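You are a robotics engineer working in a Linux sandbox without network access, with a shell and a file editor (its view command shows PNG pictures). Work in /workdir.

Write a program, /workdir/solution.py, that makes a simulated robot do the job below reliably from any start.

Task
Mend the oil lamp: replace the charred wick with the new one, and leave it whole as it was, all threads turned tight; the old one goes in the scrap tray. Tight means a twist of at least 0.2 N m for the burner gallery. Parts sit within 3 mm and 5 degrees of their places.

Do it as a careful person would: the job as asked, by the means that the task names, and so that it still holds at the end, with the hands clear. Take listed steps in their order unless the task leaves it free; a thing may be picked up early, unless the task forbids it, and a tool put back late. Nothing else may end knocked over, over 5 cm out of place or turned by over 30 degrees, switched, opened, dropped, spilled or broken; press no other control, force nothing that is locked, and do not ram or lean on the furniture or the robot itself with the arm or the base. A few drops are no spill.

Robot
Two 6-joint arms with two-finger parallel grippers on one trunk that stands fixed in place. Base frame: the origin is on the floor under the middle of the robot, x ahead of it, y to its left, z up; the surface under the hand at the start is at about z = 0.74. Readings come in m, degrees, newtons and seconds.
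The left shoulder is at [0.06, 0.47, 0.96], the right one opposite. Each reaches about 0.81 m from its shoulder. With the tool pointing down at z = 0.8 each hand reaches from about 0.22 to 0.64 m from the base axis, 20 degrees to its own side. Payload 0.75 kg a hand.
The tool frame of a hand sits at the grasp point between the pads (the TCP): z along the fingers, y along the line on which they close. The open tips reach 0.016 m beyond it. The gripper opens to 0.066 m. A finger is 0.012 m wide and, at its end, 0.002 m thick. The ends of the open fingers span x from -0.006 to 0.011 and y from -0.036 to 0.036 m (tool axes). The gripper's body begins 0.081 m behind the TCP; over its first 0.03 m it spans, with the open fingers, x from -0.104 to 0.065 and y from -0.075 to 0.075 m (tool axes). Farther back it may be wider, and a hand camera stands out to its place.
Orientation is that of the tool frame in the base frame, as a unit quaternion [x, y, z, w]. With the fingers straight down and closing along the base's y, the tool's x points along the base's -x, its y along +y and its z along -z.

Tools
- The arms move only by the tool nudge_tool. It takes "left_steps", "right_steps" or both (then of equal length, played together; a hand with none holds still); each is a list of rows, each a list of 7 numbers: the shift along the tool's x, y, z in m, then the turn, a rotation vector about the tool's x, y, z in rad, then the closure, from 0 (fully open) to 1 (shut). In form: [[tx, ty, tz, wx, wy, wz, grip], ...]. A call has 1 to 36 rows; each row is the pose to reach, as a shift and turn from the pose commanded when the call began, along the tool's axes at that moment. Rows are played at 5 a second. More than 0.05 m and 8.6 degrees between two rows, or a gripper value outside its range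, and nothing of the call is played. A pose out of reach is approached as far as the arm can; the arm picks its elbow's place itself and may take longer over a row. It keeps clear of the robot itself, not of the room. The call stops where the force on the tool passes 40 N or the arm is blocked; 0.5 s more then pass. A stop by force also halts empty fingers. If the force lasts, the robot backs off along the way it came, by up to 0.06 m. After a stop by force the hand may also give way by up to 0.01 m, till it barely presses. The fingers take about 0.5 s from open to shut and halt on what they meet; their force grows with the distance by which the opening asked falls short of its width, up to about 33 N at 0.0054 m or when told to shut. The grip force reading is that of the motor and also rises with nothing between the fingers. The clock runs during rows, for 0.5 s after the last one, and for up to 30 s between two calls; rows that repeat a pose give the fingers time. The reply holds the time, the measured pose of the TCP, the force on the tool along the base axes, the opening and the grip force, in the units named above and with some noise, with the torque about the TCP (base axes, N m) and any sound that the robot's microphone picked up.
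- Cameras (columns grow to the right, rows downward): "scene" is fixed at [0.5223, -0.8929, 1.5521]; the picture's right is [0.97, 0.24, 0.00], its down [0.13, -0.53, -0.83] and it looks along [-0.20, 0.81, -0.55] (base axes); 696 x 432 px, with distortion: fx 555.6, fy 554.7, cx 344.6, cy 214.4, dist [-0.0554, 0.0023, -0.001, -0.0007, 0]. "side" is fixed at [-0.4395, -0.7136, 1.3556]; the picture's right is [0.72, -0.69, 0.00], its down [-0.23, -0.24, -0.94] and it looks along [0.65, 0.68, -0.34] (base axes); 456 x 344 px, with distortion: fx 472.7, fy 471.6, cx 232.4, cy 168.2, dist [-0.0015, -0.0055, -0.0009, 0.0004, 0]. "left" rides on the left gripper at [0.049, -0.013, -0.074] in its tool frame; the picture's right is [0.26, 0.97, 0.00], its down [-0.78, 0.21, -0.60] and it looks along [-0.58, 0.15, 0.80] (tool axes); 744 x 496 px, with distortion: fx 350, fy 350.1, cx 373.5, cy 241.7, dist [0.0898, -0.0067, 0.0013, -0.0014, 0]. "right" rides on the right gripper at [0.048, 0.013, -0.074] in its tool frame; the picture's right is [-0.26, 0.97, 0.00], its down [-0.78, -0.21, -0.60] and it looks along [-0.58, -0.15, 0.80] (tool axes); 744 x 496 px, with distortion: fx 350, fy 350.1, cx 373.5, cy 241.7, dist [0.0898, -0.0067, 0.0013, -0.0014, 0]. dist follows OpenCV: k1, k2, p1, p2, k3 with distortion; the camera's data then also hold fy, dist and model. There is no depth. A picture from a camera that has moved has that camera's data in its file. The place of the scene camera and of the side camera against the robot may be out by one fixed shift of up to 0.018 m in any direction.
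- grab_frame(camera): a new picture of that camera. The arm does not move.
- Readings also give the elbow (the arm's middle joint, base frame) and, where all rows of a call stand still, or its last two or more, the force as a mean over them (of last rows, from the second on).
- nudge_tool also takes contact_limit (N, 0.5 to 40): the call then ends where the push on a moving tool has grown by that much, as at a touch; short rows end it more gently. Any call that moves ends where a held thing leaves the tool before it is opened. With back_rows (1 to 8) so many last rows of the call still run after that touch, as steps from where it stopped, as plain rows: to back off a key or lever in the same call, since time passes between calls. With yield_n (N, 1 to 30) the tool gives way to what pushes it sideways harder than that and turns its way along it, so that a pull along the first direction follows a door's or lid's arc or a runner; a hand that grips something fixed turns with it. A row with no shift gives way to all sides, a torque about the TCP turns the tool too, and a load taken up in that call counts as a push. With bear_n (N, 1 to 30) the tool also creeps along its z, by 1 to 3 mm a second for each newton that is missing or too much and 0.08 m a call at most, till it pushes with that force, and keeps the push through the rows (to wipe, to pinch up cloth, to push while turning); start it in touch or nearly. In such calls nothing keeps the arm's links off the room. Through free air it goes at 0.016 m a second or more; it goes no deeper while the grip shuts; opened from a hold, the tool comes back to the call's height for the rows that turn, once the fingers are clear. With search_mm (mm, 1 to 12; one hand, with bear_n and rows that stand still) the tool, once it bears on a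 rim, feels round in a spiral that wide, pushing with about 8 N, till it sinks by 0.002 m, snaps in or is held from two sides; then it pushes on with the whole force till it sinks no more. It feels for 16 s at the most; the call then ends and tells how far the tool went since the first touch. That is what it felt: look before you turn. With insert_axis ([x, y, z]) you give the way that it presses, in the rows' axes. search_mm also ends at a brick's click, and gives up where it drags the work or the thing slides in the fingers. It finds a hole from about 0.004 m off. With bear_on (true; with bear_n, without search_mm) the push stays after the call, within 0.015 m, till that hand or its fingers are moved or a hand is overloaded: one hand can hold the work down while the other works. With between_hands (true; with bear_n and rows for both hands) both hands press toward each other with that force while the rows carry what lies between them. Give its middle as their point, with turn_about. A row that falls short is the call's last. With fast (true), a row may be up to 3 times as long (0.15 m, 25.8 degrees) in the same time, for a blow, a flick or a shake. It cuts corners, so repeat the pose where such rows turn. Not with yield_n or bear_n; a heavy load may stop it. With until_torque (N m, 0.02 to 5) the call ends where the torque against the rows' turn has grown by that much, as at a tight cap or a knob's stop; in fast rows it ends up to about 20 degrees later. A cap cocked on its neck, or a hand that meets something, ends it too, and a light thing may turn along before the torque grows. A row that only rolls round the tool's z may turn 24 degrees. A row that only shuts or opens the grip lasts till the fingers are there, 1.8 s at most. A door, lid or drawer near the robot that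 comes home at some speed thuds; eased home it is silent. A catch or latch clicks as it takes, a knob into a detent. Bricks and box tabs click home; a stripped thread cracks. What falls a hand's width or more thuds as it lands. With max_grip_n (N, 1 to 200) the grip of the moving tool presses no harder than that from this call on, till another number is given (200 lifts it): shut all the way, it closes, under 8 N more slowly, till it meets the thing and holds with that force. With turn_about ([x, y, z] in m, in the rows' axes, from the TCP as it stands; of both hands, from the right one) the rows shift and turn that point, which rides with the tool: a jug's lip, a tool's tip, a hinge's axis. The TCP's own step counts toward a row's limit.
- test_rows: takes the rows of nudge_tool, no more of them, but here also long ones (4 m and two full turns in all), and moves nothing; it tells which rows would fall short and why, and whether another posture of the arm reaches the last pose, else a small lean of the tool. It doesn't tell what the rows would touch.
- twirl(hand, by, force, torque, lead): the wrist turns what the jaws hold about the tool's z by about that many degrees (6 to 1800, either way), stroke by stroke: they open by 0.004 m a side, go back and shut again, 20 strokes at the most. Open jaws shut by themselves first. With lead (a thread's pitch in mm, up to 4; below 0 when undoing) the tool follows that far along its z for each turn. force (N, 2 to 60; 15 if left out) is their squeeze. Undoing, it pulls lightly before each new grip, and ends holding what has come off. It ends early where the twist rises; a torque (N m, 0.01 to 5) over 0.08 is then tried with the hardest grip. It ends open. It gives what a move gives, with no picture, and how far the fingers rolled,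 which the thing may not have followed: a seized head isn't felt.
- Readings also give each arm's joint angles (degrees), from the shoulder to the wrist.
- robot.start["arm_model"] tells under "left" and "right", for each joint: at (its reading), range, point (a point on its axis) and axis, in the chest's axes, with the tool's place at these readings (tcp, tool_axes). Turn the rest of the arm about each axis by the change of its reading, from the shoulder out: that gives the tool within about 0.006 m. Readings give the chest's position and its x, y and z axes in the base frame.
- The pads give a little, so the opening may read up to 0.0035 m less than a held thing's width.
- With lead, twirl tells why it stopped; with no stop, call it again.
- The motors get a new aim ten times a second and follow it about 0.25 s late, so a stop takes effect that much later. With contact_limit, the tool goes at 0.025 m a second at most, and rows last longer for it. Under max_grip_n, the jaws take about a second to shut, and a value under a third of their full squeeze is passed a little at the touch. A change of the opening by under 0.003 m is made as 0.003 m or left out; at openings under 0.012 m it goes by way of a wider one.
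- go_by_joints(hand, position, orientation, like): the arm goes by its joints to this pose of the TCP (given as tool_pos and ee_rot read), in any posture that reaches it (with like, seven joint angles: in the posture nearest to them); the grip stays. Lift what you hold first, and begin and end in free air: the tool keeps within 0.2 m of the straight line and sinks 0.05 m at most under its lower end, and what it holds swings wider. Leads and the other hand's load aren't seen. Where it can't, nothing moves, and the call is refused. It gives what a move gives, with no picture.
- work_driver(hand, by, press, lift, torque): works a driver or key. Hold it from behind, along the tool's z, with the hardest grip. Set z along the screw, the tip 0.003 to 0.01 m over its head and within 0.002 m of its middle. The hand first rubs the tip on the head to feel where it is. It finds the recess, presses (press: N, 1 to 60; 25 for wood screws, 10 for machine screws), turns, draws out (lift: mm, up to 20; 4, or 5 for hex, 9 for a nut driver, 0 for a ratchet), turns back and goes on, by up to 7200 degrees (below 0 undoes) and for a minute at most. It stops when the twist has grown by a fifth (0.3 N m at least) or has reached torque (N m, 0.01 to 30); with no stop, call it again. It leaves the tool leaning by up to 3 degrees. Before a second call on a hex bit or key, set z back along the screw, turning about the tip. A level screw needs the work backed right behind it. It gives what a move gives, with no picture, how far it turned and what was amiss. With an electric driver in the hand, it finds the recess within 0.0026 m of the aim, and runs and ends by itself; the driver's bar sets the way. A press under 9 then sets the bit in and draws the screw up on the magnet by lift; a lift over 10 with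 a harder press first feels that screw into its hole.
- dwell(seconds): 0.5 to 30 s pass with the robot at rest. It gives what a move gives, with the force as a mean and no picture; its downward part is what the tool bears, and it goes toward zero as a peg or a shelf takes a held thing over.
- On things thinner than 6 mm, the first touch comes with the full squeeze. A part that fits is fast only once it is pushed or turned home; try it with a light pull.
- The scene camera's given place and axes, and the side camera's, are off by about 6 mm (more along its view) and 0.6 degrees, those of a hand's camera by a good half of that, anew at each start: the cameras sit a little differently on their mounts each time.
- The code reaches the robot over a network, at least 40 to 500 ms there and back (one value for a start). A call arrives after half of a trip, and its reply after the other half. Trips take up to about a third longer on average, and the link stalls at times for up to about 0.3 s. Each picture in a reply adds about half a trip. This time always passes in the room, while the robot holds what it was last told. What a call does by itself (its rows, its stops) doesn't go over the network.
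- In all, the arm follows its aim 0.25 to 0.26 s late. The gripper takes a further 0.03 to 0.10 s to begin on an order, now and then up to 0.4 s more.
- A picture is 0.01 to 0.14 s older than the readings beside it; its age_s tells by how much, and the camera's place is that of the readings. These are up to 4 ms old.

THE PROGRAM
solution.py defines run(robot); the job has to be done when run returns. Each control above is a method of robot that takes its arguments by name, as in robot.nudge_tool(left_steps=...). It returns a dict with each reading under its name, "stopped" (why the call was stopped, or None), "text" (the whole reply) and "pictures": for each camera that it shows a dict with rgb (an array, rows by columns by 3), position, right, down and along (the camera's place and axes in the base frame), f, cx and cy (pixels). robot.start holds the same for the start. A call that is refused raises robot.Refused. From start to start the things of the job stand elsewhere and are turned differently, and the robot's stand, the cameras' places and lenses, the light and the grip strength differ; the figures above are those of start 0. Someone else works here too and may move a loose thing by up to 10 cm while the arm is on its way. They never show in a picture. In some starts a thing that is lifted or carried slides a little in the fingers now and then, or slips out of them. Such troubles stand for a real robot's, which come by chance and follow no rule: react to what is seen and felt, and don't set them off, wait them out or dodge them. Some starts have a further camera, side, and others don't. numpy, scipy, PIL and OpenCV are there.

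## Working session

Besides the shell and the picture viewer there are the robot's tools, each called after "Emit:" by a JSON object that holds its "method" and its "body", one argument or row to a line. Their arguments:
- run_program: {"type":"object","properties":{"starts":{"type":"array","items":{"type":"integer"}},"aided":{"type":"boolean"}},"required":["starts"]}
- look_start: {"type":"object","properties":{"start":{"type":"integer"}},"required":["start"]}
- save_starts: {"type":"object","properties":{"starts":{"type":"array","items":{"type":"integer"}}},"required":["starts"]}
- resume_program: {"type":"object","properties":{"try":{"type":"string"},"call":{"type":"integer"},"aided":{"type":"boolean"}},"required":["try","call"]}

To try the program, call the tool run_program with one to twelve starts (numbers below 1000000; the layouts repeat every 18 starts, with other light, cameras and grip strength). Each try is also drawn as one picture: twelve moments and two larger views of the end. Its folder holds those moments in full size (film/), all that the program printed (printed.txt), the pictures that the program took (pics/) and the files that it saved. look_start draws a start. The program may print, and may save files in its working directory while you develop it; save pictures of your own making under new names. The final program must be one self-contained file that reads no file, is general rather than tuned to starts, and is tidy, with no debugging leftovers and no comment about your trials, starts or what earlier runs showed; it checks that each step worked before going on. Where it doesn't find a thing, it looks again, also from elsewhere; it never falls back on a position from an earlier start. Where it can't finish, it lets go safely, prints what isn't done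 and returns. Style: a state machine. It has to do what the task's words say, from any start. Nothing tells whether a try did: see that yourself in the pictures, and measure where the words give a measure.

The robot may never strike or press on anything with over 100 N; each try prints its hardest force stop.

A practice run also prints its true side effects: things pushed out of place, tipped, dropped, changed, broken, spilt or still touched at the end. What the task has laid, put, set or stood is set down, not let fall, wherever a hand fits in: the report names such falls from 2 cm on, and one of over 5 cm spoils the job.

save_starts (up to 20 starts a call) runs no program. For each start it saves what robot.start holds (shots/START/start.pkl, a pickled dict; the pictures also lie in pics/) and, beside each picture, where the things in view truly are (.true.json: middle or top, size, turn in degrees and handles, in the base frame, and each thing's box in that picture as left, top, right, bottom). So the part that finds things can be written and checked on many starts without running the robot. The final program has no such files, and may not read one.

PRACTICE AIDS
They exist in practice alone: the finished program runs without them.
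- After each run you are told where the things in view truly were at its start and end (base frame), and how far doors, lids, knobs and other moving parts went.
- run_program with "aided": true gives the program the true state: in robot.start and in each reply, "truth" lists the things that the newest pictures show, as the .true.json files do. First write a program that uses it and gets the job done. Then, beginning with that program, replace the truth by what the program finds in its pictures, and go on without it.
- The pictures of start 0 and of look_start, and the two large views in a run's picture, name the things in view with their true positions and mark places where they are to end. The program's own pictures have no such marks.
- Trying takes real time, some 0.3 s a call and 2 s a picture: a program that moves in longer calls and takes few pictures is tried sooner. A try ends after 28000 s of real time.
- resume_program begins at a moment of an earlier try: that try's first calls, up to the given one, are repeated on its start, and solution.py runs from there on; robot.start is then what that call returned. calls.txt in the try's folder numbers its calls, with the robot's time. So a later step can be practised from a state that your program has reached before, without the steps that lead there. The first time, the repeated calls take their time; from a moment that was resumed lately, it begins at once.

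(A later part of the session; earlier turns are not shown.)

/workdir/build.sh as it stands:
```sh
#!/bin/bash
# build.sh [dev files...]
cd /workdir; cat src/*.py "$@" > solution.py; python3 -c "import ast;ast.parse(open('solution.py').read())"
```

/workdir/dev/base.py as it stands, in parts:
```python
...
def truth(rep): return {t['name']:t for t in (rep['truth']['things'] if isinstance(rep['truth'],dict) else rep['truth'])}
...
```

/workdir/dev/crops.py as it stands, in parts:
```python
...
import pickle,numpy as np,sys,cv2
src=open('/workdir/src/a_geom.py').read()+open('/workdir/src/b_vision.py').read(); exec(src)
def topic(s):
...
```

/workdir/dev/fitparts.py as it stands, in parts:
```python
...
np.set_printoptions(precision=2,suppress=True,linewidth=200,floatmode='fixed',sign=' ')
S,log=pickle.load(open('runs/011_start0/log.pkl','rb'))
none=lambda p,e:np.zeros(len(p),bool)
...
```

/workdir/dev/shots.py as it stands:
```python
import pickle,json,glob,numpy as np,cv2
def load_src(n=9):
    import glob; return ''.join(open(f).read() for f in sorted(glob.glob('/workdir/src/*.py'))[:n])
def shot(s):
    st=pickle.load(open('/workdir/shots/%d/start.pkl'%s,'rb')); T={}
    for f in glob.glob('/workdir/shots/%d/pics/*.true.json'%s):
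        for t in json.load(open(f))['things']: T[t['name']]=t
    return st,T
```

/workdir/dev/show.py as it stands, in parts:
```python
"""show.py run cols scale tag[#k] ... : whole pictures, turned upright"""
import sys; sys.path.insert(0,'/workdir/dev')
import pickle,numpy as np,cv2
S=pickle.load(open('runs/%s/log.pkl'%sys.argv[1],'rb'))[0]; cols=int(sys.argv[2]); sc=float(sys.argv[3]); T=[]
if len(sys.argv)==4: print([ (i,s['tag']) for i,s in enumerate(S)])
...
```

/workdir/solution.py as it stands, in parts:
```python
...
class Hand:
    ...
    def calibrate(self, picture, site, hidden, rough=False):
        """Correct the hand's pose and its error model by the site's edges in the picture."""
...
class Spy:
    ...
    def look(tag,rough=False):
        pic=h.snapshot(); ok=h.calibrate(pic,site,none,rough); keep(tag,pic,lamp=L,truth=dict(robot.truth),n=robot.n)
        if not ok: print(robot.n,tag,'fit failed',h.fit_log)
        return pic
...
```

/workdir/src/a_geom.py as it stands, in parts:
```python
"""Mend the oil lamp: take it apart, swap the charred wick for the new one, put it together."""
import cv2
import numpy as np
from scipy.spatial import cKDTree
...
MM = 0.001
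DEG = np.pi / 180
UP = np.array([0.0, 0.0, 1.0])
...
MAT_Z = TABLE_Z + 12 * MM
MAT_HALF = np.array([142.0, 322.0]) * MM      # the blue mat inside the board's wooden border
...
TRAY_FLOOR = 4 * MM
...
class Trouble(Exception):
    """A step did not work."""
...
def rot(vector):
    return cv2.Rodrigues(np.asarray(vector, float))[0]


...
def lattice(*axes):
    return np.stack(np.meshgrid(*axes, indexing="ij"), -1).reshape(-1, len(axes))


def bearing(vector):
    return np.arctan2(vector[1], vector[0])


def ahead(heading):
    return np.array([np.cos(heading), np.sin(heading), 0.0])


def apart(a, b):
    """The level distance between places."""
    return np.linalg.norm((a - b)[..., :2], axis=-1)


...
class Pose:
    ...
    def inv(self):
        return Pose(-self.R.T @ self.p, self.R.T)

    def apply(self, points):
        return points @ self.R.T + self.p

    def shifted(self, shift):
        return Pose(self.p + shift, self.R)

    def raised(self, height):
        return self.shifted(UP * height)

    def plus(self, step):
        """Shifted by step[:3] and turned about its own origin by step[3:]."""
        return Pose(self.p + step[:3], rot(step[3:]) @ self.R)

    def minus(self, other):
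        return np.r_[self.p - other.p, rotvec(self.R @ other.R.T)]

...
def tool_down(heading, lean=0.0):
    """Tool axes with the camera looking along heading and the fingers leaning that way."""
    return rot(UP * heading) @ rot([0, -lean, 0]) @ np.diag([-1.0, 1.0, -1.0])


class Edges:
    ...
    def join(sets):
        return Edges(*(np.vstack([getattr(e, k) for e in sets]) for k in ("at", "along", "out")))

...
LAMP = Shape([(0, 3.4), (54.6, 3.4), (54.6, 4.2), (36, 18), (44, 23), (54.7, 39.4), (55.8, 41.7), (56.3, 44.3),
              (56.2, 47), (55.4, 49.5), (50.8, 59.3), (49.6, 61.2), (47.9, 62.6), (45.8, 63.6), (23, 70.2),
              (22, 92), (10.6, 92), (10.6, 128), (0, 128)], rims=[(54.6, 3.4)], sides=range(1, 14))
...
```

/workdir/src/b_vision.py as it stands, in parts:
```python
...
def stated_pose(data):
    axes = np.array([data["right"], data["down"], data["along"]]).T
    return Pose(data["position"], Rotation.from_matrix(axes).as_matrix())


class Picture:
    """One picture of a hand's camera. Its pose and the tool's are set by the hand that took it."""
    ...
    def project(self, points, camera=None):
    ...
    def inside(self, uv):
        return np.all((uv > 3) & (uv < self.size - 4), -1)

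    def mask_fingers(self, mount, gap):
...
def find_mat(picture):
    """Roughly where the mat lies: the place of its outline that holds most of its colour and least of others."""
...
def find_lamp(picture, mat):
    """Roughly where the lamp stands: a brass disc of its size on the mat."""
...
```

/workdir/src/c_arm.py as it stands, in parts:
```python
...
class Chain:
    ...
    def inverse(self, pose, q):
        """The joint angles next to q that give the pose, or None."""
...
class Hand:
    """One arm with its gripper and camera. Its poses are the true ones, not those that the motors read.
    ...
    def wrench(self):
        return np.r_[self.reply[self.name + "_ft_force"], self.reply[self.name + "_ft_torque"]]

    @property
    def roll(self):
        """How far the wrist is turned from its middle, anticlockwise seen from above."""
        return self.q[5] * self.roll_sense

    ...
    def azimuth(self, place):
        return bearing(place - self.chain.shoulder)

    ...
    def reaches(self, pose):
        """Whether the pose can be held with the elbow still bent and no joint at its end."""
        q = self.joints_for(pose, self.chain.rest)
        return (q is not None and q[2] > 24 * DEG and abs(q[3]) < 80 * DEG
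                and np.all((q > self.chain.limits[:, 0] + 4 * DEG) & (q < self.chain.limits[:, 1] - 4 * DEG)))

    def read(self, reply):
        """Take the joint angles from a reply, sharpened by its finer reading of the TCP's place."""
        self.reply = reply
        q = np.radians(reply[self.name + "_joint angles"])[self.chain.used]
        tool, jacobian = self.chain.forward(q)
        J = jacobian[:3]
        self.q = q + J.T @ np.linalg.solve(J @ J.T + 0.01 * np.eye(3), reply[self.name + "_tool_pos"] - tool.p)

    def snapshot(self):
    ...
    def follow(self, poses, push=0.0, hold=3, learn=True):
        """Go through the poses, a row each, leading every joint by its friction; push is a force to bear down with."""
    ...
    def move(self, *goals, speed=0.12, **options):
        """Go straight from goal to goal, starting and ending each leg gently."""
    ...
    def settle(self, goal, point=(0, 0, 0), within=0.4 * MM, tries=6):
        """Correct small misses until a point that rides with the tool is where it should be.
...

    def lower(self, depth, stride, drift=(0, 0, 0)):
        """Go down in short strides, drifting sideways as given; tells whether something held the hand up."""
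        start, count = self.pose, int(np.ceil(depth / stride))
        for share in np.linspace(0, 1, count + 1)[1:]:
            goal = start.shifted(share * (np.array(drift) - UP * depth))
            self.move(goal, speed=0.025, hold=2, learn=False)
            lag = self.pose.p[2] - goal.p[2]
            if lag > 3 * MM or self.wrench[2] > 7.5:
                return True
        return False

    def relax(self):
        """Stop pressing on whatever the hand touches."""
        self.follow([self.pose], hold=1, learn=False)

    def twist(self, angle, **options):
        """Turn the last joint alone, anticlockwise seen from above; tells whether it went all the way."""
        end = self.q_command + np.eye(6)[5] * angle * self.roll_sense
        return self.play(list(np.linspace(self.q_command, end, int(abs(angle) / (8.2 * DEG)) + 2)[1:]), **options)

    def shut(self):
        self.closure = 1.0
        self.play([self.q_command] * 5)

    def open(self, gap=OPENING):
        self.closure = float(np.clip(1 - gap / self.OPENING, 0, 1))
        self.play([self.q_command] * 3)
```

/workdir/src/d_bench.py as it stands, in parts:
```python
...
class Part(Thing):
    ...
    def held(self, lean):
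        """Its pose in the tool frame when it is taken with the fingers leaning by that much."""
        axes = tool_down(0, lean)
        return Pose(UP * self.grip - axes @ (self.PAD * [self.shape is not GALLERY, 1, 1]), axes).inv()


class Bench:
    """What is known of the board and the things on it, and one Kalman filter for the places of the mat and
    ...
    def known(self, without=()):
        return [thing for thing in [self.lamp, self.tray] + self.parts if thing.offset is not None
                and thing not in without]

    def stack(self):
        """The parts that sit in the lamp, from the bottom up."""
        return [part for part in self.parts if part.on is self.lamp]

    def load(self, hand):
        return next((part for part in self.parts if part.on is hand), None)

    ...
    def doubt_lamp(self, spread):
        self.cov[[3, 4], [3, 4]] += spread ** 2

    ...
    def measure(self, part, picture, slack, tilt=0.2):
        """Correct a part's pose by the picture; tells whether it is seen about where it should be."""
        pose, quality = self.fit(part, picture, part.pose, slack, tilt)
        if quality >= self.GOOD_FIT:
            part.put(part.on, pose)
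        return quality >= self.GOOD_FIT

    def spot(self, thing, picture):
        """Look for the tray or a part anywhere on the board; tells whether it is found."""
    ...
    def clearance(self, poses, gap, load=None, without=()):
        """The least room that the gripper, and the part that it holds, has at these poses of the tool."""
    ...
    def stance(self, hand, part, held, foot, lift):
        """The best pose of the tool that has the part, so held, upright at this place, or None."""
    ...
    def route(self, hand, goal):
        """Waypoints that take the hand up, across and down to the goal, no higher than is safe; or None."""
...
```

```bash
cd /workdir && python3 - <<'EOF'
c=open('src/c_arm.py').read()
i=c.index('    def lower('); j=c.index('    def relax(')
c=c[:i]+'''    def lower(self, goal, stride):
        """Go down to the goal in short strides; tells whether something held the hand up."""
        start = self.pose
        step = goal.minus(start)
        for share in np.linspace(0, 1, int(abs(step[2]) / stride) + 2)[1:]:
            aim = start.plus(step * share)
            self.move(aim, speed=0.025, learn=False)
            if self.pose.p[2] - aim.p[2] > 3.5 * MM or self.wrench[2] > 7.5:
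                return True
        return False

'''+c[j:]
c=c.replace('''        return np.r_[self.reply[self.name + "_ft_force"], self.reply[self.name + "_ft_torque"]]
''','''        force = self.reply.get(self.name + "_mean force", self.reply[self.name + "_ft_force"])
        return np.r_[force, self.reply[self.name + "_ft_torque"]]

    @property
    def heading(self):
        return bearing(-self.pose.R[:, 0])
''')
open('src/c_arm.py','w').write(c)
a=open('src/a_geom.py').read()
a=a.replace('import cv2\n','from enum import Enum, auto\n\nimport cv2\n',1)
open('src/a_geom.py','w').write(a)
EOF
cat > src/e_job.py <<'EOF'


# ---------------------------------------------------------------- the job

class State(Enum):
    SURVEY = auto()
    CHOOSE = auto()
    SEARCH = auto()
    GRASP = auto()
    UNSCREW = auto()
    LIFT = auto()
    SET_DOWN = auto()
    INSERT = auto()
    TIGHTEN = auto()
    RECOVER = auto()
    FINISH = auto()


class Job:
    """The state machine. Each state is the method of that name, which returns the next state."""
    MOST_TROUBLES = 12
    LEANS = np.array([0, 10, 20, 28]) * DEG
    ROLL_LIMIT = 140 * DEG
    THREAD_LENGTH, PITCH = 4 * MM, 2 * MM
    TIGHT = 0.36        # N m as read at the wrist

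    def __init__(self, robot):
        self.robot = robot
        self.hands = [Hand(robot, "left"), Hand(robot, "right")]
        self.bench = Bench(self.hands)
        self.hand, self.calibrated = self.hands[0], []
        self.part = self.goal = None        # what is being moved, and what it is to rest on
        self.lean = 0.0
        self.threaded = self.tight = True

    def run(self):
        state, troubles = State.SURVEY, 0
        while state is not State.FINISH and troubles <= self.MOST_TROUBLES:
            try:
                state = getattr(self, state.name.lower())()
            except (Trouble, self.robot.Refused) as trouble:
                print("%s: %s" % (state.name.lower(), trouble))
                state, troubles = State.RECOVER, troubles + 1
        self.finish()

    # ----- getting about

    def travel(self, goal):
        way = self.bench.route(self.hand, goal)
        if way is None:
            raise Trouble("no clear way for the %s hand" % self.hand.name)
        self.hand.move(*way)

    def aside(self, hand, forward=0.24, inward=0.05, heading=0.0):
        """A pose above everything on the bench, given from the hand's shoulder."""
        side = -np.sign(hand.chain.shoulder[1])
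        return Pose(hand.chain.shoulder * [1, 1, 0] + [forward, side * inward, MAT_Z + 0.32], tool_down(side * heading))

    def view(self, aim, turn, back, height, lean=0.0):
        """Go to look at a place from that far back, or farther if need be; gives the picture, or None."""
        hand = self.hand
        heading = hand.azimuth(aim) + turn
        for extra in lattice(np.arange(0, 0.3, 0.05), [0, 0.06]):
            place = aim * [1, 1, 0] - (back + extra[0]) * ahead(heading - turn / 2) + UP * (MAT_Z + height + extra[1])
            pose = Pose(place, tool_down(heading, lean))
            if self.bench.clearance([pose], hand.gap, self.bench.load(hand)) > 25 * MM and hand.reaches(pose):
                way = self.bench.route(hand, pose)
                if way:
                    hand.move(*way)
                    return self.bench.look(hand, rough=hand not in self.calibrated)
        return None

    def use(self, hand):
        """Make this the working hand: the other one goes aside, and this one learns its errors."""
        if hand is not self.hand:
            self.travel(self.aside(self.hand))
            self.hand = hand
        if hand not in self.calibrated:
            self.find_board()
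            fitted = 0
            for turn, back, height, lean in ((-25, 0.15, 0.22, 0), (15, 0.16, 0.12, 10), (25, 0.12, 0.24, 0), (0, 0.1, 0.3, 0)):
                picture = self.view(self.bench.lamp.pose.p, turn * DEG, back, height, lean * DEG)
                fitted += bool(picture and picture.fitted)
            if fitted < 2:
                raise Trouble("the %s camera does not make out the lamp" % hand.name)
            self.calibrated.append(hand)

    def find_board(self):
        """Look from one side after another until the mat and the lamp are made out."""
        hand, bench = self.hand, self.bench
        for forward, inward, heading in ((0.24, 0.17, 60), (0.22, 0.3, 35), (0.2, 0.1, 35), (0.22, 0.36, 75), (0.2, 0.25, 5)):
            hand.move(self.aside(hand, forward, inward, heading * DEG))
            picture = hand.snapshot()
            if not self.calibrated:
                bench.mat.offset = find_mat(picture)
                bench.lamp.offset = bench.mat.offset and find_lamp(picture, bench.mat.pose)
            if bench.lamp.offset and bench.calibrate(hand, picture, rough=True):
                return
        raise Trouble("the lamp is not found")

    def find(self, thing):
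        """Look for a thing where it last was, then round there, then all over the board."""
        bench = self.bench
        aims = [bench.mat.pose.apply(np.array([0, y, 0])) for y in (-0.2, -0.1, 0.1, 0.2, -0.28, 0.28, 0)]
        if thing.offset:
            aims = [thing.pose.p + shift for shift in ([0, 0, 0], [0.07, 0, 0], [-0.07, 0, 0])] + aims
        for turn in (0, 35, -35):
            for aim in aims:
                picture = self.view(aim, turn * DEG, 0.04, 0.22)
                if picture and bench.spot(thing, picture):
                    return
        raise Trouble("the %s is not found" % thing.name)

    # ----- planning

    def rise(self, part, foot):
        """How far a part has to go straight up from this place before it can be carried."""
        if apart(foot, self.bench.lamp.pose.p) > 10 * MM:
            return 0.08
        return max([LAMP.height] + [other.seat + other.shape.height for other in self.bench.stack()
                                    if other is not part]) + 15 * MM - part.seat

    def way_to_carry(self, part, *feet):
        """The hand and the lean of its fingers that can hold the part at all these places, or None."""
        for lean in self.LEANS[:1] if part is self.bench.gallery else self.LEANS:
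            for hand in sorted(self.hands, key=lambda hand: hand is not self.hand):
                if all(self.bench.stance(hand, part, part.held(lean), foot, self.rise(part, foot)) for foot in feet):
                    return hand, lean
        return None

    def end_of(self, part):
        """What the part is to rest on in the end, and where its foot then is."""
        if part is self.bench.old_wick:
            return self.bench.tray, self.bench.tray.pose.p + UP * TRAY_FLOOR
        return self.bench.lamp, self.bench.lamp.pose.p + UP * part.seat

    def free_place(self):
        """A place on the mat for the held part, out of the way, from which it can be taken to its end."""
        bench, part = self.bench, self.part
        feet = bench.mat.pose.apply(lattice(*(np.arange(-half + 0.035, half - 0.035, 0.015) for half in MAT_HALF), [0]))
        room = np.min([apart(feet, other.pose.p) - other.bulk[0, 0] for other in bench.known([part])], 0) - part.bulk[0, 0]
        from_lamp = apart(feet, bench.lamp.pose.p)
        if part is bench.old_wick:
            cost = np.max([apart(feet, hand.chain.shoulder) for hand in self.hands], 0)
        else:
            cost = abs(from_lamp - (0.28 if part is bench.chimney else 0.13)) + 0.15 * apart(feet, self.hand.chain.shoulder)
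        cost += 2 * np.maximum(40 * MM - room, 0)
        for foot in [feet[i] for i in np.argsort(cost) if room[i] > 20 * MM][:150]:
            if (bench.stance(self.hand, part, part.offset, foot, self.rise(part, foot))
                    and self.way_to_carry(part, foot, self.end_of(part)[1])):
                return foot
        raise Trouble("no place to put down the " + part.name)

    # ----- handling

    def holds(self):
        return self.hand.closure == 1 and abs(self.hand.gap - self.part.width) < 3.5 * MM

    def check_hold(self):
        """Make sure that the part is still in the fingers, and see how it sits there."""
        if not self.holds():
            raise Trouble("the %s has left the fingers" % self.part.name)
        picture = self.bench.look(self.hand)
        if not (self.bench.measure(self.part, picture, (1.5, 1.5, 2.5), 1.5) or self.bench.measure(self.part, picture, (5, 5, 8), 8)):
            print("the %s is hard to make out in the fingers" % self.part.name)
        return picture

    def hover_height(self):
        """How far over its grasp the hand's fingertips are clear of the part and of what it sits among."""
        part = self.part
        top = max(other.pose.p[2] + other.shape.height for other in (self.bench.stack() if part.on is self.bench.lamp else [part]))
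        return top + 22 * MM - part.pose.p[2] - part.grip

    def release(self, on, foot):
        """Let go of the part, which stands at this place, draw back and see that it stands there."""
        hand, part = self.hand, self.part
        hand.relax()
        hand.open(part.width + 14 * MM)
        part.put(on, Pose(foot))
        hand.move(hand.pose.raised(self.hover_height()), speed=0.05)
        hand.open()
        return self.bench.measure(part, self.bench.look(hand), (1.5, 1.5, 1.5 if on is self.bench.lamp else 0.3))

    def regrip(self, roll, height):
        """Take the gallery, whose foot is at that height in the lamp, anew with the wrist at this roll."""
        hand, bench, part = self.hand, self.bench, self.part
        hand.relax()
        hand.open()
        part.on, part.offset = bench.lamp, Pose(UP * height)
        hand.twist(roll - hand.roll)
        bench.doubt_lamp(1.5 * MM)
        bench.look(hand)
        hand.settle(Pose(part.pose.p, rot(UP * hand.heading)) @ part.held(0).inv(), within=0.7 * MM)
        hand.shut()
        if not self.holds():
            raise Trouble("the gallery is not in the fingers")
        part.put(hand, Pose(part.pose.p, rot(UP * hand.heading)))

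    def press(self, force=7.0):
        """Bear down on the held part, so that the lamp does not turn with it."""
        self.hand.follow([self.hand.pose], push=force)

    def comes_up(self):
        """Whether the held part follows a short pull; if not, it is let down again."""
        hand = self.hand
        hand.relax()
        start = hand.pose
        hand.move(start.raised(4 * MM), speed=0.02, learn=False)
        if hand.pose.p[2] - start.p[2] > 1.8 * MM and hand.wrench[2] > -8:
            return True
        hand.move(start, speed=0.02, learn=False)
        self.bench.doubt_lamp(2 * MM)
        return False

    # ----- the states

    def survey(self):
        self.hands[1].move(self.aside(self.hands[1]))
        self.use(self.hands[0])
        picture = self.bench.look(self.hand)
        for thing in (self.bench.tray, self.bench.new_wick):
            if not self.bench.spot(thing, picture):
                self.find(thing)
        return State.CHOOSE

    def choose(self):
        """Decide from where the parts are which one to move next, where to, and with which hand."""
        bench = self.bench
        missing = [part for part in bench.parts if part.on is not self.end_of(part)[0]]
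        if not missing:
            return State.FINISH
        in_the_way = [part for part in bench.stack() if bench.old_wick.on is bench.lamp and part is not bench.old_wick]
        self.part = part = in_the_way[-1] if in_the_way else missing[0]
        self.goal, foot = self.end_of(part)
        way = None if in_the_way else self.way_to_carry(part, part.pose.p, foot)
        if way is None:
            self.goal, way = bench.mat, self.way_to_carry(part, part.pose.p)
        if way is None:
            raise Trouble("neither hand can take the " + part.name)
        self.use(way[0])
        self.lean = way[1]
        return State.GRASP

    def search(self):
        self.find(self.part)
        return State.CHOOSE

    def grasp(self):
        hand, bench, part = self.hand, self.bench, self.part
        for approach in range(2):
            grasp = bench.stance(hand, part, part.held(self.lean), part.pose.p, self.rise(part, part.pose.p))
            if grasp is None:
                return State.CHOOSE
            if approach == 0:
                self.travel(grasp.raised(self.hover_height()))
                before, picture = part.pose, bench.look(hand)
                seen = bench.measure(part, picture, (1, 1, 0.5) if part.on is bench.lamp else (3, 3, 0.3))
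                if not seen and part.on is not bench.lamp:
                    return State.CHOOSE if bench.spot(part, picture) else State.SEARCH
                if apart(before.p, part.pose.p) > 10 * MM:
                    return State.CHOOSE
        hand.open(part.width + 18 * MM)
        hand.settle(grasp.raised(self.hover_height()), within=0.8 * MM)
        if hand.lower(grasp.raised(1 * MM), 15 * MM):
            raise Trouble("the fingers met something beside the " + part.name)
        hand.settle(grasp, within=0.8 * MM, tries=2)
        standing = Pose(part.pose.p, rot(UP * hand.heading))
        hand.shut()
        if not self.holds():
            raise Trouble("the %s is not in the fingers" % part.name)
        self.origin = part.on
        part.put(hand, standing)
        part.offset.p[1] = 0
        return State.UNSCREW if part is bench.gallery and self.threaded else State.LIFT

    def unscrew(self):
        hand, part = self.hand, self.part
        needed, turned = 2 * np.pi * self.THREAD_LENGTH / self.PITCH + 110 * DEG, 0.0
        self.tight = False
        for _ in range(8):
            self.press()
            if turned == 0:
                for step in (5 * DEG, 10 * DEG, 10 * DEG):
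                    hand.twist(step)
                    turned += step
            stroke = min(self.ROLL_LIMIT - hand.roll, max(needed - turned, self.ROLL_LIMIT))
            hand.twist(stroke)
            turned += stroke
            if turned > needed - 10 * DEG and self.comes_up():
                self.threaded = False
                part.put(hand, Pose(self.bench.lamp.pose.p + UP * (part.seat + self.THREAD_LENGTH + 4 * MM), rot(UP * hand.heading)))
                return State.LIFT
            self.regrip(-self.ROLL_LIMIT, part.seat + min(turned / (2 * np.pi) * self.PITCH, self.THREAD_LENGTH))
        raise Trouble("the gallery does not come off its thread")

    def lift(self):
        hand, bench, part = self.hand, self.bench, self.part
        rise = self.rise(part, part.pose.p) if self.origin is bench.lamp else 15 * MM
        top = hand.pose.raised(rise)
        if self.origin is bench.lamp and not self.comes_up():
            raise Trouble("the %s sticks in the lamp" % part.name)
        hand.move(top, speed=0.05)
        bench.doubt_lamp(1 * MM)
        if abs(hand.roll) > 90 * DEG:
            hand.twist(-hand.roll)
        self.check_hold()
        return State.INSERT if self.goal is bench.lamp else State.SET_DOWN

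    def set_down(self):
        hand, bench, part = self.hand, self.bench, self.part
        foot = self.free_place() if self.goal is bench.mat else self.end_of(part)[1]
        for approach in range(2):
            pose = bench.stance(hand, part, part.offset, foot, self.rise(part, foot))
            if pose is None:
                self.goal = bench.mat
                return State.SET_DOWN
            if approach == 0:
                self.travel(pose.raised(25 * MM))
                picture = self.check_hold()
        hand.move(pose.raised(5 * MM), speed=0.05)
        if not hand.lower(pose.raised(-9 * MM), 2.5 * MM):
            raise Trouble("nothing bears the " + part.name)
        if not self.release(self.goal, np.r_[part.pose.p[:2], foot[2]]):
            return State.SEARCH
        return State.CHOOSE

    def insert(self):
        """Lower the part onto the lamp. Where it catches, lift it a little, look, and try again close by."""
        hand, bench, part = self.hand, self.bench, self.part
        guide = {bench.tube: bench.new_wick, bench.gallery: bench.tube}.get(part, bench.lamp)
        rest = part.seat + self.THREAD_LENGTH * (part is bench.gallery)
        pose = bench.stance(hand, part, part.offset, self.end_of(part)[1], self.rise(part, bench.lamp.pose.p))
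        if pose is None:
            self.goal = bench.mat
            return State.SET_DOWN
        axes = rot(UP * bearing((pose @ part.offset).R[:, 0]))

        def holding_at(height, shift=0.0):
            centre = (guide if height > part.entry - 6 * MM else bench.lamp).pose.p
            return Pose(np.r_[centre[:2], MAT_Z + height] + shift, axes) @ part.offset.inv()

        self.travel(holding_at(part.seat + self.rise(part, bench.lamp.pose.p)))
        self.check_hold()
        if hand.lower(holding_at(part.entry + 4 * MM), 10 * MM):
            hand.move(hand.pose.raised(4 * MM), speed=0.03, learn=False)
        for attempt in range(12):
            self.check_hold()
            height = part.pose.p[2] - MAT_Z
            shift = 0.5 * MM * np.sqrt(max(attempt - 1, 0)) * ahead(2.4 * attempt)
            hand.settle(holding_at(height, shift), part.offset.p, tries=6 if height > part.entry else 2)
            caught = (height > part.entry - 3 * MM and hand.lower(hand.pose.raised(part.entry - 4 * MM - height), 4.5 * MM)
                      or hand.lower(holding_at(rest + 3 * MM), 7 * MM) or hand.lower(holding_at(rest - 8 * MM), 3 * MM))
            bench.doubt_lamp(0.7 * MM)
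            if caught:
                self.check_hold()
                if part.pose.p[2] - MAT_Z < rest + 2 * MM:
                    break
            hand.move(hand.pose.raised(4 * MM), speed=0.03, learn=False)
        else:
            raise Trouble("the %s does not go into its place" % part.name)
        if part is bench.gallery:
            return State.TIGHTEN
        self.release(bench.lamp, self.end_of(part)[1])
        return State.CHOOSE

    def tighten(self):
        hand, bench, part = self.hand, self.bench, self.part
        self.threaded, turned = True, 0.0
        for _ in range(8):
            self.press(4.0)
            before = hand.roll
            ran = hand.twist(-self.ROLL_LIMIT - hand.roll, until_torque=0.15)
            turned += before - hand.roll
            if not ran:
                self.press()
                while hand.wrench[5] < self.TIGHT and hand.roll > -self.ROLL_LIMIT - 25 * DEG:
                    hand.twist(-2 * DEG)
                if hand.wrench[5] >= self.TIGHT:
                    self.tight = True
                    break
            self.regrip(self.ROLL_LIMIT, part.seat + max(self.THREAD_LENGTH - turned / (2 * np.pi) * self.PITCH, 0))
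        else:
            raise Trouble("the gallery does not get tight")
        hand.relax()
        hand.open()
        hand.twist(-hand.roll)
        bench.doubt_lamp(1.5 * MM)
        self.release(bench.lamp, self.end_of(part)[1])
        return State.CHOOSE

    def recover(self):
        return State.FINISH

    def finish(self):
        hand = self.hand
        hand.open()
        hand.move(hand.pose.raised(0.06), speed=0.05)
        self.travel(self.aside(hand))
        for part in self.bench.parts:
            if part.on is not self.end_of(part)[0]:
                print("not done: the %s is not in its place" % part.name)


def run(robot):
    Job(robot).run()
EOF
cat > dev/hook.py <<'EOF'


# ---- dev only
import pickle as _pk, time as _tm, traceback as _tb
np.set_printoptions(precision=2, suppress=True, linewidth=200, floatmode='fixed')
SNAPS=[]; SPY=None; JOB=None; TAG=['']
class Spy:
    def __init__(s,r): s.r=r; s.start=r.start; s.Refused=r.Refused; s.n=0; s.t=0; s.log=[]; s.truth={}; s.fresh=set(); s.note(r.start)
    def note(s,rep):
        if rep.get('pictures'): s.fresh=set()
        for t in rep.get('truth',[]): s.truth[t['name']]=t; s.fresh.add(t['name'])
        s.t=rep.get('time',s.t)
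    def __getattr__(s,k):
        def f(**kw):
            rep=getattr(s.r,k)(**kw); s.n+=1; s.note(rep); s.log.append((k,kw,{a:b for a,b in rep.items() if a!='pictures'}))
            extra=[l for l in rep['text'].split('\n') if not l.startswith(('time','left','right','chest','taken'))]
            if extra or rep['stopped']: P('[%s]'%k,rep['stopped'],extra)
            return rep
        return f
LOG=open('log.txt','w')
def P(*a): print('%3d %5.0f'%(SPY.n,SPY.t),*a,file=LOG,flush=True)
def wrap(cls,name,after):
    f=getattr(cls,name)
    def g(self,*a,**k):
        r=f(self,*a,**k); after(self,r,*a,**k); return r
    setattr(cls,name,g)
def state_wrap(name):
    f=getattr(Job,name)
    def g(self):
        TAG[0]=name+' '+(self.part.name if self.part and name!='choose' else ''); P('==',TAG[0],self.hand.name,'lean %.0f'%(self.lean/DEG),'->',self.goal and self.goal.name)
        try: return f(self)
        except Exception as e: P('!!',repr(e)); raise
    setattr(Job,name,g)
for _s in State: state_wrap(_s.name.lower())
_fc=fit_camera; LAST={}
def fit_camera(picture,mat,lamp,prior,*a):
    r=_fc(picture,mat,lamp,prior,*a); LAST['fit']=(r[0],r[2],r[0]@np.linalg.solve(prior,r[0])); return r
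def _cal(b,ok,hand,pic,rough=False):
    s,c,su=LAST['fit']
    P('   cal','ok ' if ok else 'BAD','mat %d/%d lamp %d/%d'%(*c[0],*c[1]),'sur %.0f'%su,'cam',s[:3]*1e3,s[3:6]/DEG,'lamp',s[9:]*1e3)
    SNAPS.append(dict(n=SPY.n,tag=TAG[0],hand=hand.name,gain=hand.gain,pose=(pic.pose.p,pic.pose.R),tool=(pic.tool.p,pic.tool.R),gap=pic.gap,ok=ok,
      things={t.name:(t.pose.p,t.pose.R,t.on and t.on.name) for t in b.known()+[b.mat]},truth={k:SPY.truth[k] for k in SPY.fresh}))
wrap(Bench,'calibrate',_cal)
TN={'chimney':'lamp chimney','lamp':'oil lamp'}
def true_foot(name):
    t=SPY.truth.get(TN.get(name,name))
    return None if t is None or TN.get(name,name) not in SPY.fresh else np.r_[t['centre'][:2],t['foot_top_z'][0]]
def _fit(b,r,part,pic,guess,slack,tilt):
    pose,q=r; tf=true_foot(part.name); L=SPY.truth.get('oil lamp'); extra=''
    if tf is not None and L: extra='err %s tilt %s'%((pose.p-b.lamp.pose.p-tf+np.r_[L['centre'][:2],MAT_Z])*1e3,SPY.truth[TN.get(part.name,part.name)]['tilt'])
    rel=pic.tool.inv()@pose
    P('   fit',part.name,'q %.2f'%q,'d',(pose.p-guess.p)*1e3,'axis',pose.R[:2,2]/DEG,'rel lamp',(pose.p-b.lamp.pose.p)*1e3,('in tool %s'%(rel.p*1e3)) if part.on in b.hands else '',extra)
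wrap(Bench,'fit',_fit)
def _follow(h,r,poses,push=0.0,**k):
    e=h.pose.minus(poses[-1]); P('      go z %.1f'%((h.pose.p[2]-MAT_Z)*1e3),'off',(e[:3]@rot(UP*h.azimuth(h.pose.p)))*1e3,'%.2f'%(np.linalg.norm(e[3:5])/DEG),'W',h.wrench,'gap %.1f'%(h.gap*1e3),'push' if push else '')
wrap(Hand,'follow',_follow)
wrap(Hand,'twist',lambda h,r,a,**k:P('      twist %.0f roll %.1f'%(a/DEG,h.roll/DEG),'z %.1f'%((h.pose.p[2]-MAT_Z)*1e3),'W',h.wrench,'gap %.1f'%(h.gap*1e3),k or '',r))
wrap(Hand,'shut',lambda h,r:P('      shut gap %.1f'%(h.gap*1e3),'grip',h.reply[h.name+'_finger_force'],'W',h.wrench))
wrap(Hand,'lower',lambda h,r,g,s:P('     lower ->',r))
wrap(Bench,'spot',lambda b,r,t,p:P('   spot',t.name,r,r and t.pose.p*1e3))
def _look(b,r,hand,rough=False):
    if SPY.truth: P('       truth',[(k.split()[-1],*(np.array(SPY.truth[k]['centre'])*1e3).round().astype(int).tolist(),int(SPY.truth[k]['yaw'])) for k in ('oil lamp','burner gallery') if k in SPY.fresh])
wrap(Bench,'look',_look)
def run(robot):
    global SPY,JOB
    SPY=Spy(robot)
    try: JOB=Job(SPY); JOB.run()
    except Exception: P(_tb.format_exc()); raise
    finally: _pk.dump((SNAPS,SPY.log,{k:v for k,v in robot.start.items() if k!='pictures'}),open('log.pkl','wb')); print('calls',SPY.n,'time',SPY.t,'cpu %.0f'%_tm.process_time())
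EOF
./build.sh dev/hook.py && wc -l solution.py && python3 -m pyflakes solution.py 2>&1 | head
```

```text
1506 solution.py
python3.13: No module named pyflakes
```

Emit:
{"method": "run_program", "body": {
  "starts": [0],
  "aided": true
}}

```text
start 0: the program ran to its end; ended at 77 s after 38 calls; force stops 0; side effects: none; picture: runs/012_start0/film.png
truly, at the start (base frame, m): new wick middle [0.366, 0.013, 0.772], turned 107.0 degrees; wick tube middle [0.36, 0.125, 0.862], turned -90.0 degrees; flame spreader middle [0.36, 0.125, 0.882], turned -90.0 degrees; lamp chimney middle [0.36, 0.125, 0.926], turned -90.0 degrees; burner gallery middle [0.36, 0.125, 0.856], turned -90.0 degrees; charred wick middle [0.36, 0.125, 0.864], turned -90.0 degrees; lamp scrap top [0.39, -0.125, 0.756], turned -90.0 degrees; oil lamp middle [0.36, 0.125, 0.816], turned -90.0 degrees; scrap tray middle [0.39, -0.125, 0.761], turned -90.0 degrees; leaflet middle [0.589, 0.157, 0.873], turned -89.0 degrees; parts board middle [0.32, 0.125, 0.746], turned -90.0 degrees
truly, at the end (base frame, m): new wick middle [0.366, 0.013, 0.772], turned 107.0 degrees; wick tube middle [0.36, 0.125, 0.862], turned -90.0 degrees; flame spreader middle [0.36, 0.125, 0.882], turned -90.0 degrees; lamp chimney middle [0.223, 0.372, 0.822], turned -43.0 degrees; burner gallery middle [0.36, 0.125, 0.856], turned -90.0 degrees; charred wick middle [0.36, 0.125, 0.864], turned -90.0 degrees; lamp scrap top [0.39, -0.125, 0.756], turned -90.0 degrees; oil lamp middle [0.36, 0.125, 0.816], turned -90.0 degrees; scrap tray middle [0.39, -0.125, 0.761], turned -90.0 degrees; parts board middle [0.32, 0.125, 0.746], turned -90.0 degrees
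the chimney is hard to make out in the fingers
set_down: nothing bears the chimney
not done: the charred wick is not in its place
not done: the new wick is not in its place
not done: the chimney is not in its place
calls 38 time 77.3 cpu 5
```

```bash
cd /workdir && cut -c1-210 runs/012_start0/log.txt
```

```text
  0     0 == survey  left lean 0 -> None
  1     5       go z 312.8 off [ 1.25 -0.47 -7.20] 1.56 W [ 3.96  0.87  1.69 -0.04 -0.08  0.04] gap 66.0 
  2     9       go z 316.6 off [ 1.01 -0.04 -3.39] 0.54 W [ 3.37 -2.68  1.76 -0.07 -0.10 -0.02] gap 66.0 
  3     9    cal ok  mat 134/213 lamp 248/358 sur 5 cam [  2.97  -2.97 -11.28] [-2.81 -1.77 -0.26] lamp [ 17.19 -41.09]
  4    12       go z 219.0 off [ 0.15  0.73 -1.04] 0.32 W [ 0.42 -0.44  2.24  0.06  0.07  0.01] gap 66.0 
  5    12    cal ok  mat 93/186 lamp 226/329 sur 28 cam [2.42 7.96 3.03] [ 0.36 -0.85 -0.61] lamp [ 4.99 13.99]
  5    12        truth [('lamp', 360, 125, 816, -90), ('gallery', 360, 125, 856, -90)]
  6    16       go z 238.5 off [-0.72  0.52 -1.47] 0.71 W [-2.52  3.90 -1.66 -0.07 -0.09  0.00] gap 66.0 
  7    16    cal ok  mat 81/108 lamp 174/285 sur 38 cam [-6.27 -2.70  2.22] [0.83 0.38 0.22] lamp [-4.55 -1.61]
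  7    16        truth [('lamp', 360, 125, 816, -90), ('gallery', 360, 125, 856, -90)]
  8    20       go z 300.3 off [-0.61  0.02  0.27] 0.21 W [-3.00  3.73 -2.50 -0.08 -0.05  0.05] gap 66.0 
  9    20    cal ok  mat 115/208 lamp 189/296 sur 7 cam [-0.37 -1.06  0.06] [-0.08  0.06  0.35] lamp [ 0.66 -0.22]
  9    20        truth [('lamp', 360, 125, 816, -90), ('gallery', 360, 125, 856, -90)]
 10    20    cal ok  mat 116/207 lamp 204/298 sur 2 cam [ 0.30 -0.45 -0.02] [-0.03  0.03  0.14] lamp [0.57 0.04]
 10    20        truth [('lamp', 360, 125, 816, -90), ('gallery', 360, 125, 856, -90)]
 10    20    spot scrap tray False False
 11    24       go z 227.6 off [-0.09  1.43  7.61] 0.96 W [ 3.20 -6.33  1.87  0.09  0.02 -0.01] gap 66.0 
 12    24    cal ok  mat 98/141 lamp 72/125 sur 29 cam [11.17 -0.58 -4.93] [0.27 0.25 0.06] lamp [7.35 1.35]
 12    24        truth [('lamp', 360, 125, 816, -90), ('gallery', 360, 125, 856, -90)]
 12    24    spot scrap tray True [ 400.00 -136.00  752.00]
 12    24    fit new wick q 0.92 d [0.30 0.27 0.01] axis [0.00 0.04] rel lamp [  -1.92 -116.20    0.01]  err [-7.92 -4.20  0.01] tilt 0
 12    24    fit new wick q 0.34 d [ 2.10 -0.15  0.02] axis [-0.00  0.01] rel lamp [-11.12 -91.62   0.02]  err [-17.12  20.38   0.02] tilt 0
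 12    24    fit new wick q 0.29 d [-1.01  0.56 -0.02] axis [0.01 0.01] rel lamp [  40.78 -284.91   -0.02]  err [  34.78 -172.91   -0.02] tilt 0
 12    24    fit new wick q 0.00 d [0.00 0.00 0.00] axis [0.00 0.00] rel lamp [ 38.78 -56.47   0.00]  err [32.78 55.53  0.00] tilt 0
 12    24    spot new wick True [367.30   0.27 752.01]
 12    24 == choose  left lean 0 -> None
 12    24 == grasp chimney left lean 0 -> mat
 13    29       go z 270.9 off [ 0.91  0.28 -3.08] 0.40 W [ 4.94 -6.25  1.89  0.08  0.06  0.00] gap 66.0 
 14    29    cal ok  mat 97/122 lamp 85/160 sur 33 cam [-4.46 -3.01  1.00] [-0.15  0.06  0.11] lamp [-3.90 -0.77]
 14    29        truth [('lamp', 360, 125, 816, -90), ('gallery', 360, 125, 856, -90)]
 14    29    fit chimney q 0.43 d [ 1.01  2.52 -0.34] axis [-0.07 -0.40] rel lamp [  1.01   2.52 103.66]  err [ 1.01  2.52 -0.34] tilt 0
 16    32       go z 272.7 off [ 0.23 -0.22 -1.28] 0.20 W [ 4.63 -5.75  1.47 -0.09 -0.09 -0.03] gap 55.9 
 17    34       go z 260.7 off [ 0.04 -0.35  0.41] 0.08 W [ 4.80 -6.22  1.60  0.10  0.06 -0.01] gap 55.9 
 18    36       go z 248.3 off [0.18 0.50 0.45] 0.16 W [ 4.75 -5.79  1.15  0.05  0.06 -0.04] gap 55.9 
 19    38       go z 236.9 off [ 0.06 -0.34  1.49] 0.15 W [ 0.62 -1.39  2.16  0.09  0.03  0.00] gap 55.9 
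 20    40       go z 225.1 off [-0.03  0.17  2.13] 0.26 W [ 0.73 -0.65  2.07  0.10  0.04 -0.05] gap 55.9 
 20    40      lower -> False
 21    41       go z 222.6 off [ 0.17 -0.26  0.62] 0.10 W [ 0.49 -0.94  2.06  0.09  0.03 -0.03] gap 55.9 
 22    43       shut gap 37.5 grip 33.1 W [ 0.69 -1.00  5.74  0.01  0.08  0.05]
 22    43 == lift chimney left lean 0 -> mat
 23    44       go z 222.4 off [-0.06 -0.08  0.09] 0.09 W [-1.40  1.80 -2.50 -0.06 -0.10  0.04] gap 37.5 
 24    46       go z 224.3 off [-0.37 -0.04 -2.10] 0.08 W [-0.40  0.06 -3.75 -0.04 -0.06  0.02] gap 37.5 
 25    49       go z 279.5 off [-0.37  0.71 -0.31] 0.03 W [-4.48  5.69 -3.48 -0.06 -0.08 -0.04] gap 37.5 
 26    49    cal ok  mat 61/100 lamp 51/159 sur 6 cam [-0.90 -0.35 -0.20] [ 0.08 -0.07  0.04] lamp [0.08 1.70]
 26    49        truth [('lamp', 360, 125, 816, -90), ('gallery', 360, 125, 856, -90)]
 26    49    fit chimney q 0.42 d [ 0.08  1.36 -2.36] axis [-0.49 -0.27] rel lamp [ -0.38   1.57 158.59] in tool [  3.90   0.94 120.65] err [ 0.62  4.57 -2.41] tilt 2
 26    49    fit chimney q 0.44 d [-0.02  1.08 -2.48] axis [-0.43 -0.16] rel lamp [ -0.48   1.30 158.47] in tool [  3.75   0.69 120.77] err [ 0.52  4.30 -2.53] tilt 2
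 26    49 == set_down chimney left lean 0 -> mat
 27    56       go z 142.8 off [-0.64 -0.51 -0.49] 0.42 W [ 0.02 -0.52  1.48  0.06  0.08 -0.01] gap 37.5 
 28    56    cal ok  mat 53/78 lamp 0/8 sur 20 cam [ 0.95 -1.57 -0.55] [ 0.11 -0.52  0.12] lamp [-0.07  0.30]
 28    56        truth [('lamp', 360, 125, 816, -90), ('gallery', 360, 125, 856, -90)]
 28    56    fit chimney q 0.49 d [-1.45  1.43 -3.88] axis [-0.37  0.14] rel lamp [-132.77  245.18   20.46] in tool [  4.44   1.42 122.16] err [ 4.23  2.18 -7.54] tilt 3
 29    59       go z 126.1 off [ 0.57  0.04 -1.09] 0.23 W [ 0.17 -0.26  1.74  0.03  0.12 -0.02] gap 37.5 
 30    60       go z 123.4 off [-0.51  0.15 -0.58] 0.12 W [0.52 0.12 1.56 0.04 0.07 0.00] gap 37.5 
 31    62       go z 121.5 off [-0.45 -0.40 -0.29] 0.08 W [ 0.63  0.20  1.60  0.07  0.10 -0.01] gap 37.5 
 32    64       go z 119.4 off [-0.38 -0.07 -0.26] 0.14 W [ 0.53 -0.59  1.76  0.04  0.08  0.01] gap 37.5 
 33    65       go z 117.2 off [ 0.06 -0.27 -0.26] 0.11 W [0.53 0.15 1.69 0.06 0.10 0.03] gap 37.5 
 34    66       go z 115.2 off [-0.03 -0.15 -0.13] 0.18 W [ 0.34 -0.45  1.92  0.00  0.13  0.06] gap 37.5 
 35    68       go z 113.4 off [ 0.02 -0.12  0.21] 0.26 W [ 0.11 -0.37  7.24 -0.10  0.17  0.02] gap 37.5 
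 35    68      lower -> False
 35    68 !! Trouble('nothing bears the chimney')
 35    68 == recover chimney left lean 0 -> mat
 35    68 == finish chimney left lean 0 -> mat
 37    73       go z 171.3 off [-0.08 -1.47 -2.12] 0.51 W [ 0.49 -0.17 -3.19 -0.05 -0.10 -0.04] gap 66.0 
 38    77       go z 321.2 off [-0.93 -0.49  1.21] 0.31 W [-3.11  0.50 -2.87 -0.08 -0.11 -0.01] gap 66.0 
```

```bash
cd /workdir && cat > dev/lib.py <<'EOF'
"""offline helpers"""
import pickle,json,glob,numpy as np,cv2,os,sys,time
exec(''.join(open(f).read() for f in sorted(glob.glob('/workdir/src/*.py'))))
np.set_printoptions(precision=2,suppress=True,linewidth=200,floatmode='fixed',sign=' ')
def rundir(r): return glob.glob('/workdir/runs/%s*'%r)[0]
def pic_data(r,n,cam='left'):
    b='%s/pics/%03d_%s'%(rundir(r),n,cam); d=json.load(open(b+'.json')); d['rgb']=cv2.imread(b+'.png')[...,::-1].copy(); return d
def load(r): return pickle.load(open(rundir(r)+'/log.pkl','rb'))
def snap_pic(r,s):
    p=Picture(pic_data(r,s['n'],s['hand']),s['gain']); p.pose=Pose(*s['pose']); p.tool=Pose(*s['tool']); p.mask_fingers(p.tool.inv()@p.pose,s['gap']); return p
def sheet(T,cols=5,name='m'):
    while len(T)%cols: T.append(T[0]*0)
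    cv2.imwrite('/workdir/pics/%s.jpg'%name,np.vstack([np.hstack(T[i:i+cols]) for i in range(0,len(T),cols)])[...,::-1],[1,90])
none=lambda p,e:np.zeros(len(p),bool)
def tile(p,pts,tag,size=320,dots=True,pad=12):
    uv=p.project(pts); uv=uv[p.inside(uv)]; c=(uv.min(0)+uv.max(0))/2; half=int(np.ptp(uv,axis=0).max()/2+pad); k=size/2/half
    M=np.array([[-k,0,size/2+k*c[0]],[0,-k,size/2+k*c[1]]]); im=cv2.warpAffine((255*np.clip(p.rgb/255,0,1)**0.8).astype(np.uint8),M,(size,size),flags=cv2.INTER_CUBIC)
    if dots:
        for u,v in uv@M[:,:2].T+M[:,2]: cv2.circle(im,(int(u*16),int(v*16)),12,(255,0,255),-1,cv2.LINE_AA,4)
    cv2.putText(im,tag,(3,14),0,0.5,(255,255,0)); return im
EOF
cat runs/012_start0/pics/005_left.json; echo; cat > /tmp/a1.py <<'EOF'
import sys; sys.path.insert(0,'/workdir/dev')
from lib import *
from shots import shot
st,T=shot(0)
class R: start=st
h=Hand(R,'left'); print(h.mount.minus(h.stated_mount)*np.repeat([1e3,1/DEG],3))
D=[]
S,log=load('011_start0'); ns=[s['n'] for s in S]
items=[('011_start0',s['n'],Pose(*s['pose']),Pose(*s['tool']),s['gap'],np.array(s['truth']['oil lamp']['centre']),s['tag'],s['lamp']) for s in S]
S2=load('012_start0')[0]
items+=[('012_start0',s['n'],Pose(*s['pose']),Pose(*s['tool']),s['gap'],np.array([.36,.125,0]),s['tag'],s['things']['lamp'][0]) for s in S2]
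mat=Pose([.32,.125,MAT_Z])
for r,n,cam,tool,gap,L,tag,Lest in items:
    d=pic_data(r,n); p=Picture(d,h.gain); L=np.r_[L[:2],MAT_Z]
    p.pose=cam.shifted(L-Lest); p.tool=tool.shifted(L-Lest); p.mask_fingers(tool.inv()@cam,gap)
    q=h.chain.inverse(stated_pose(d)@h.stated_mount.inv(),D[-1][2] if D and r==D[-1][0] else h.chain.rest)
    if q is None: print('no ik',n); continue
    prior=np.diag(np.r_[[5*MM]*3,[1.5*DEG]*3,1e-5,1e-5,1e-5,0.3*MM,0.3*MM]**2)
    s,cov,c=fit_camera(p,mat,Pose(L),prior,none,True)
    print(r,n,tag,c,s[:3]*1e3,s[3:6]/DEG,'sd',np.sqrt(np.diag(cov))[:6]*np.repeat([1e3,1/DEG],3))
    c2=p.pose.plus(s[:6]); D.append((r,n,q,c2.p,c2.R,cov[:6,:6],c,tag))
pickle.dump(D,open('/workdir/dev/poses3.pkl','wb'))
EOF
python3 /tmp/a1.py | sed 's/np.int64//g' | cut -c1-170
```

```text
[-1.03  3.08  2.34  0.18  0.08 -0.43]
011_start0 3 s0 [((148), (214)), ((262), (357))] [-1.27 -0.29 -0.50] [ 0.01 -0.24 -0.01] sd [ 1.49  1.04  0.56  0.12  0.20  0.06]cat: runs/012_start0/pics/005_left.json: No such file or directory
Traceback (most recent call last):
  File "/tmp/a1.py", line 14, in <module>
    d=pic_data(r,n); p=Picture(d,h.gain); L=np.r_[L[:2],MAT_Z]
  File "/workdir/dev/lib.py", line 7, in pic_data
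    b='%s/pics/%03d_%s'%(rundir(r),n,cam); d=json.load(open(b+'.json')); d['rgb']=cv2.imread(b+'.png')[...,::-1].copy(); return d
                                                       ~~~~^^^^^^^^^^^
FileNotFoundError: [Errno 2] No such file or directory: '/workdir/runs/011_start0/pics/005_left.json'
```

```bash
cd /workdir && ls runs/012_start0/pics runs/012_start0; ls runs/011_start0/pics | tr '\n' ' '; cat runs/012_start0/pics/002_left.json; du -sh runs/*; df -h . | tail -1
```

```text
runs/012_start0:
calls.txt
film
film.png
log.pkl
log.txt
pics
printed.txt
solution.py

runs/012_start0/pics:
000_left.json
000_left.png
000_right.json
000_right.png
000_scene.json
000_scene.png
000_side.json
000_side.png
004_left.json
004_left.png
007_left.json
007_left.png
009_left.json
009_left.png
012_left.json
012_left.png
013_left.json
013_left.png
015_left.json
015_left.png
018_left.json
018_left.png
033_left.json
033_left.png
036_left.json
036_left.png
000_left.json 000_left.png 000_right.json 000_right.png 000_scene.json 000_scene.png 000_side.json 000_side.png 002_left.json 002_left.png 003_left.json 003_left.png 006_left.json 006_left.png 008_left.json 008_left.png 011_left.json 011_left.png 013_left.json 013_left.png 016_left.json 016_left.png 019_left.json 019_left.png 022_left.json 022_left.png 030_left.json 030_left.png 035_left.json 035_left.png 040_left.json 040_left.png 042_left.json 042_left.png 045_left.json 045_left.png 048_left.json 048_left.png 051_left.json 051_left.png 058_left.json 058_left.png 061_left.json 061_left.png 064_left.json 064_left.png 067_left.json 067_left.png 085_left.json 085_left.png 087_left.json 087_left.png 091_left.json 091_left.png 102_left.json 102_left.png 105_left.json 105_left.png 108_left.json 108_left.png 110_left.json 110_left.png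 112_left.json 112_left.png 115_left.json 115_left.png 120_left.json 120_left.png 124_left.json 124_left.png 129_left.json 129_left.png 131_left.json 131_left.png 133_left.json 133_left.png 137_left.json 137_left.png 139_left.json 139_left.png 141_left.json 141_left.png 143_left.json 143_left.png 145_left.json 145_left.png 149_left.json 149_left.png 153_left.json 153_left.png 158_left.json 158_left.png 160_left.json 160_left.png 162_left.json 162_left.png 165_left.json 165_left.png 167_left.json 167_left.png 169_left.json 169_left.png 171_left.json 171_left.png 173_left.json 173_left.png 178_left.json 178_left.png 182_left.json 182_left.png 187_left.json 187_left.png 189_left.json 189_left.png 191_left.json 191_left.png 193_left.json 193_left.png 196_left.json 196_left.png 198_left.json 198_left.png 200_left.json 200_left.png 202_left.json 202_left.png 205_left.json 205_left.png 210_left.json 210_left.png 214_left.json 214_left.png 216_left.json 216_left.png 21M	runs/002_start0
27M	runs/003_start0
66M	runs/004_start0
63M	runs/004_start4
63M	runs/004_start8
20M	runs/005_start0
19M	runs/005_start8
40M	runs/006_start0
5.1M	runs/007_start0
6.0M	runs/008_start0
5.8M	runs/008_start18
7.1M	runs/009_start0
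6.9M	runs/009_start18
6.4M	runs/010_start18
102M	runs/011_start0
11M	runs/012_start0
/dev/vda        252G  1.9G   80G   3% /cat: runs/012_start0/pics/002_left.json: No such file or directory
```

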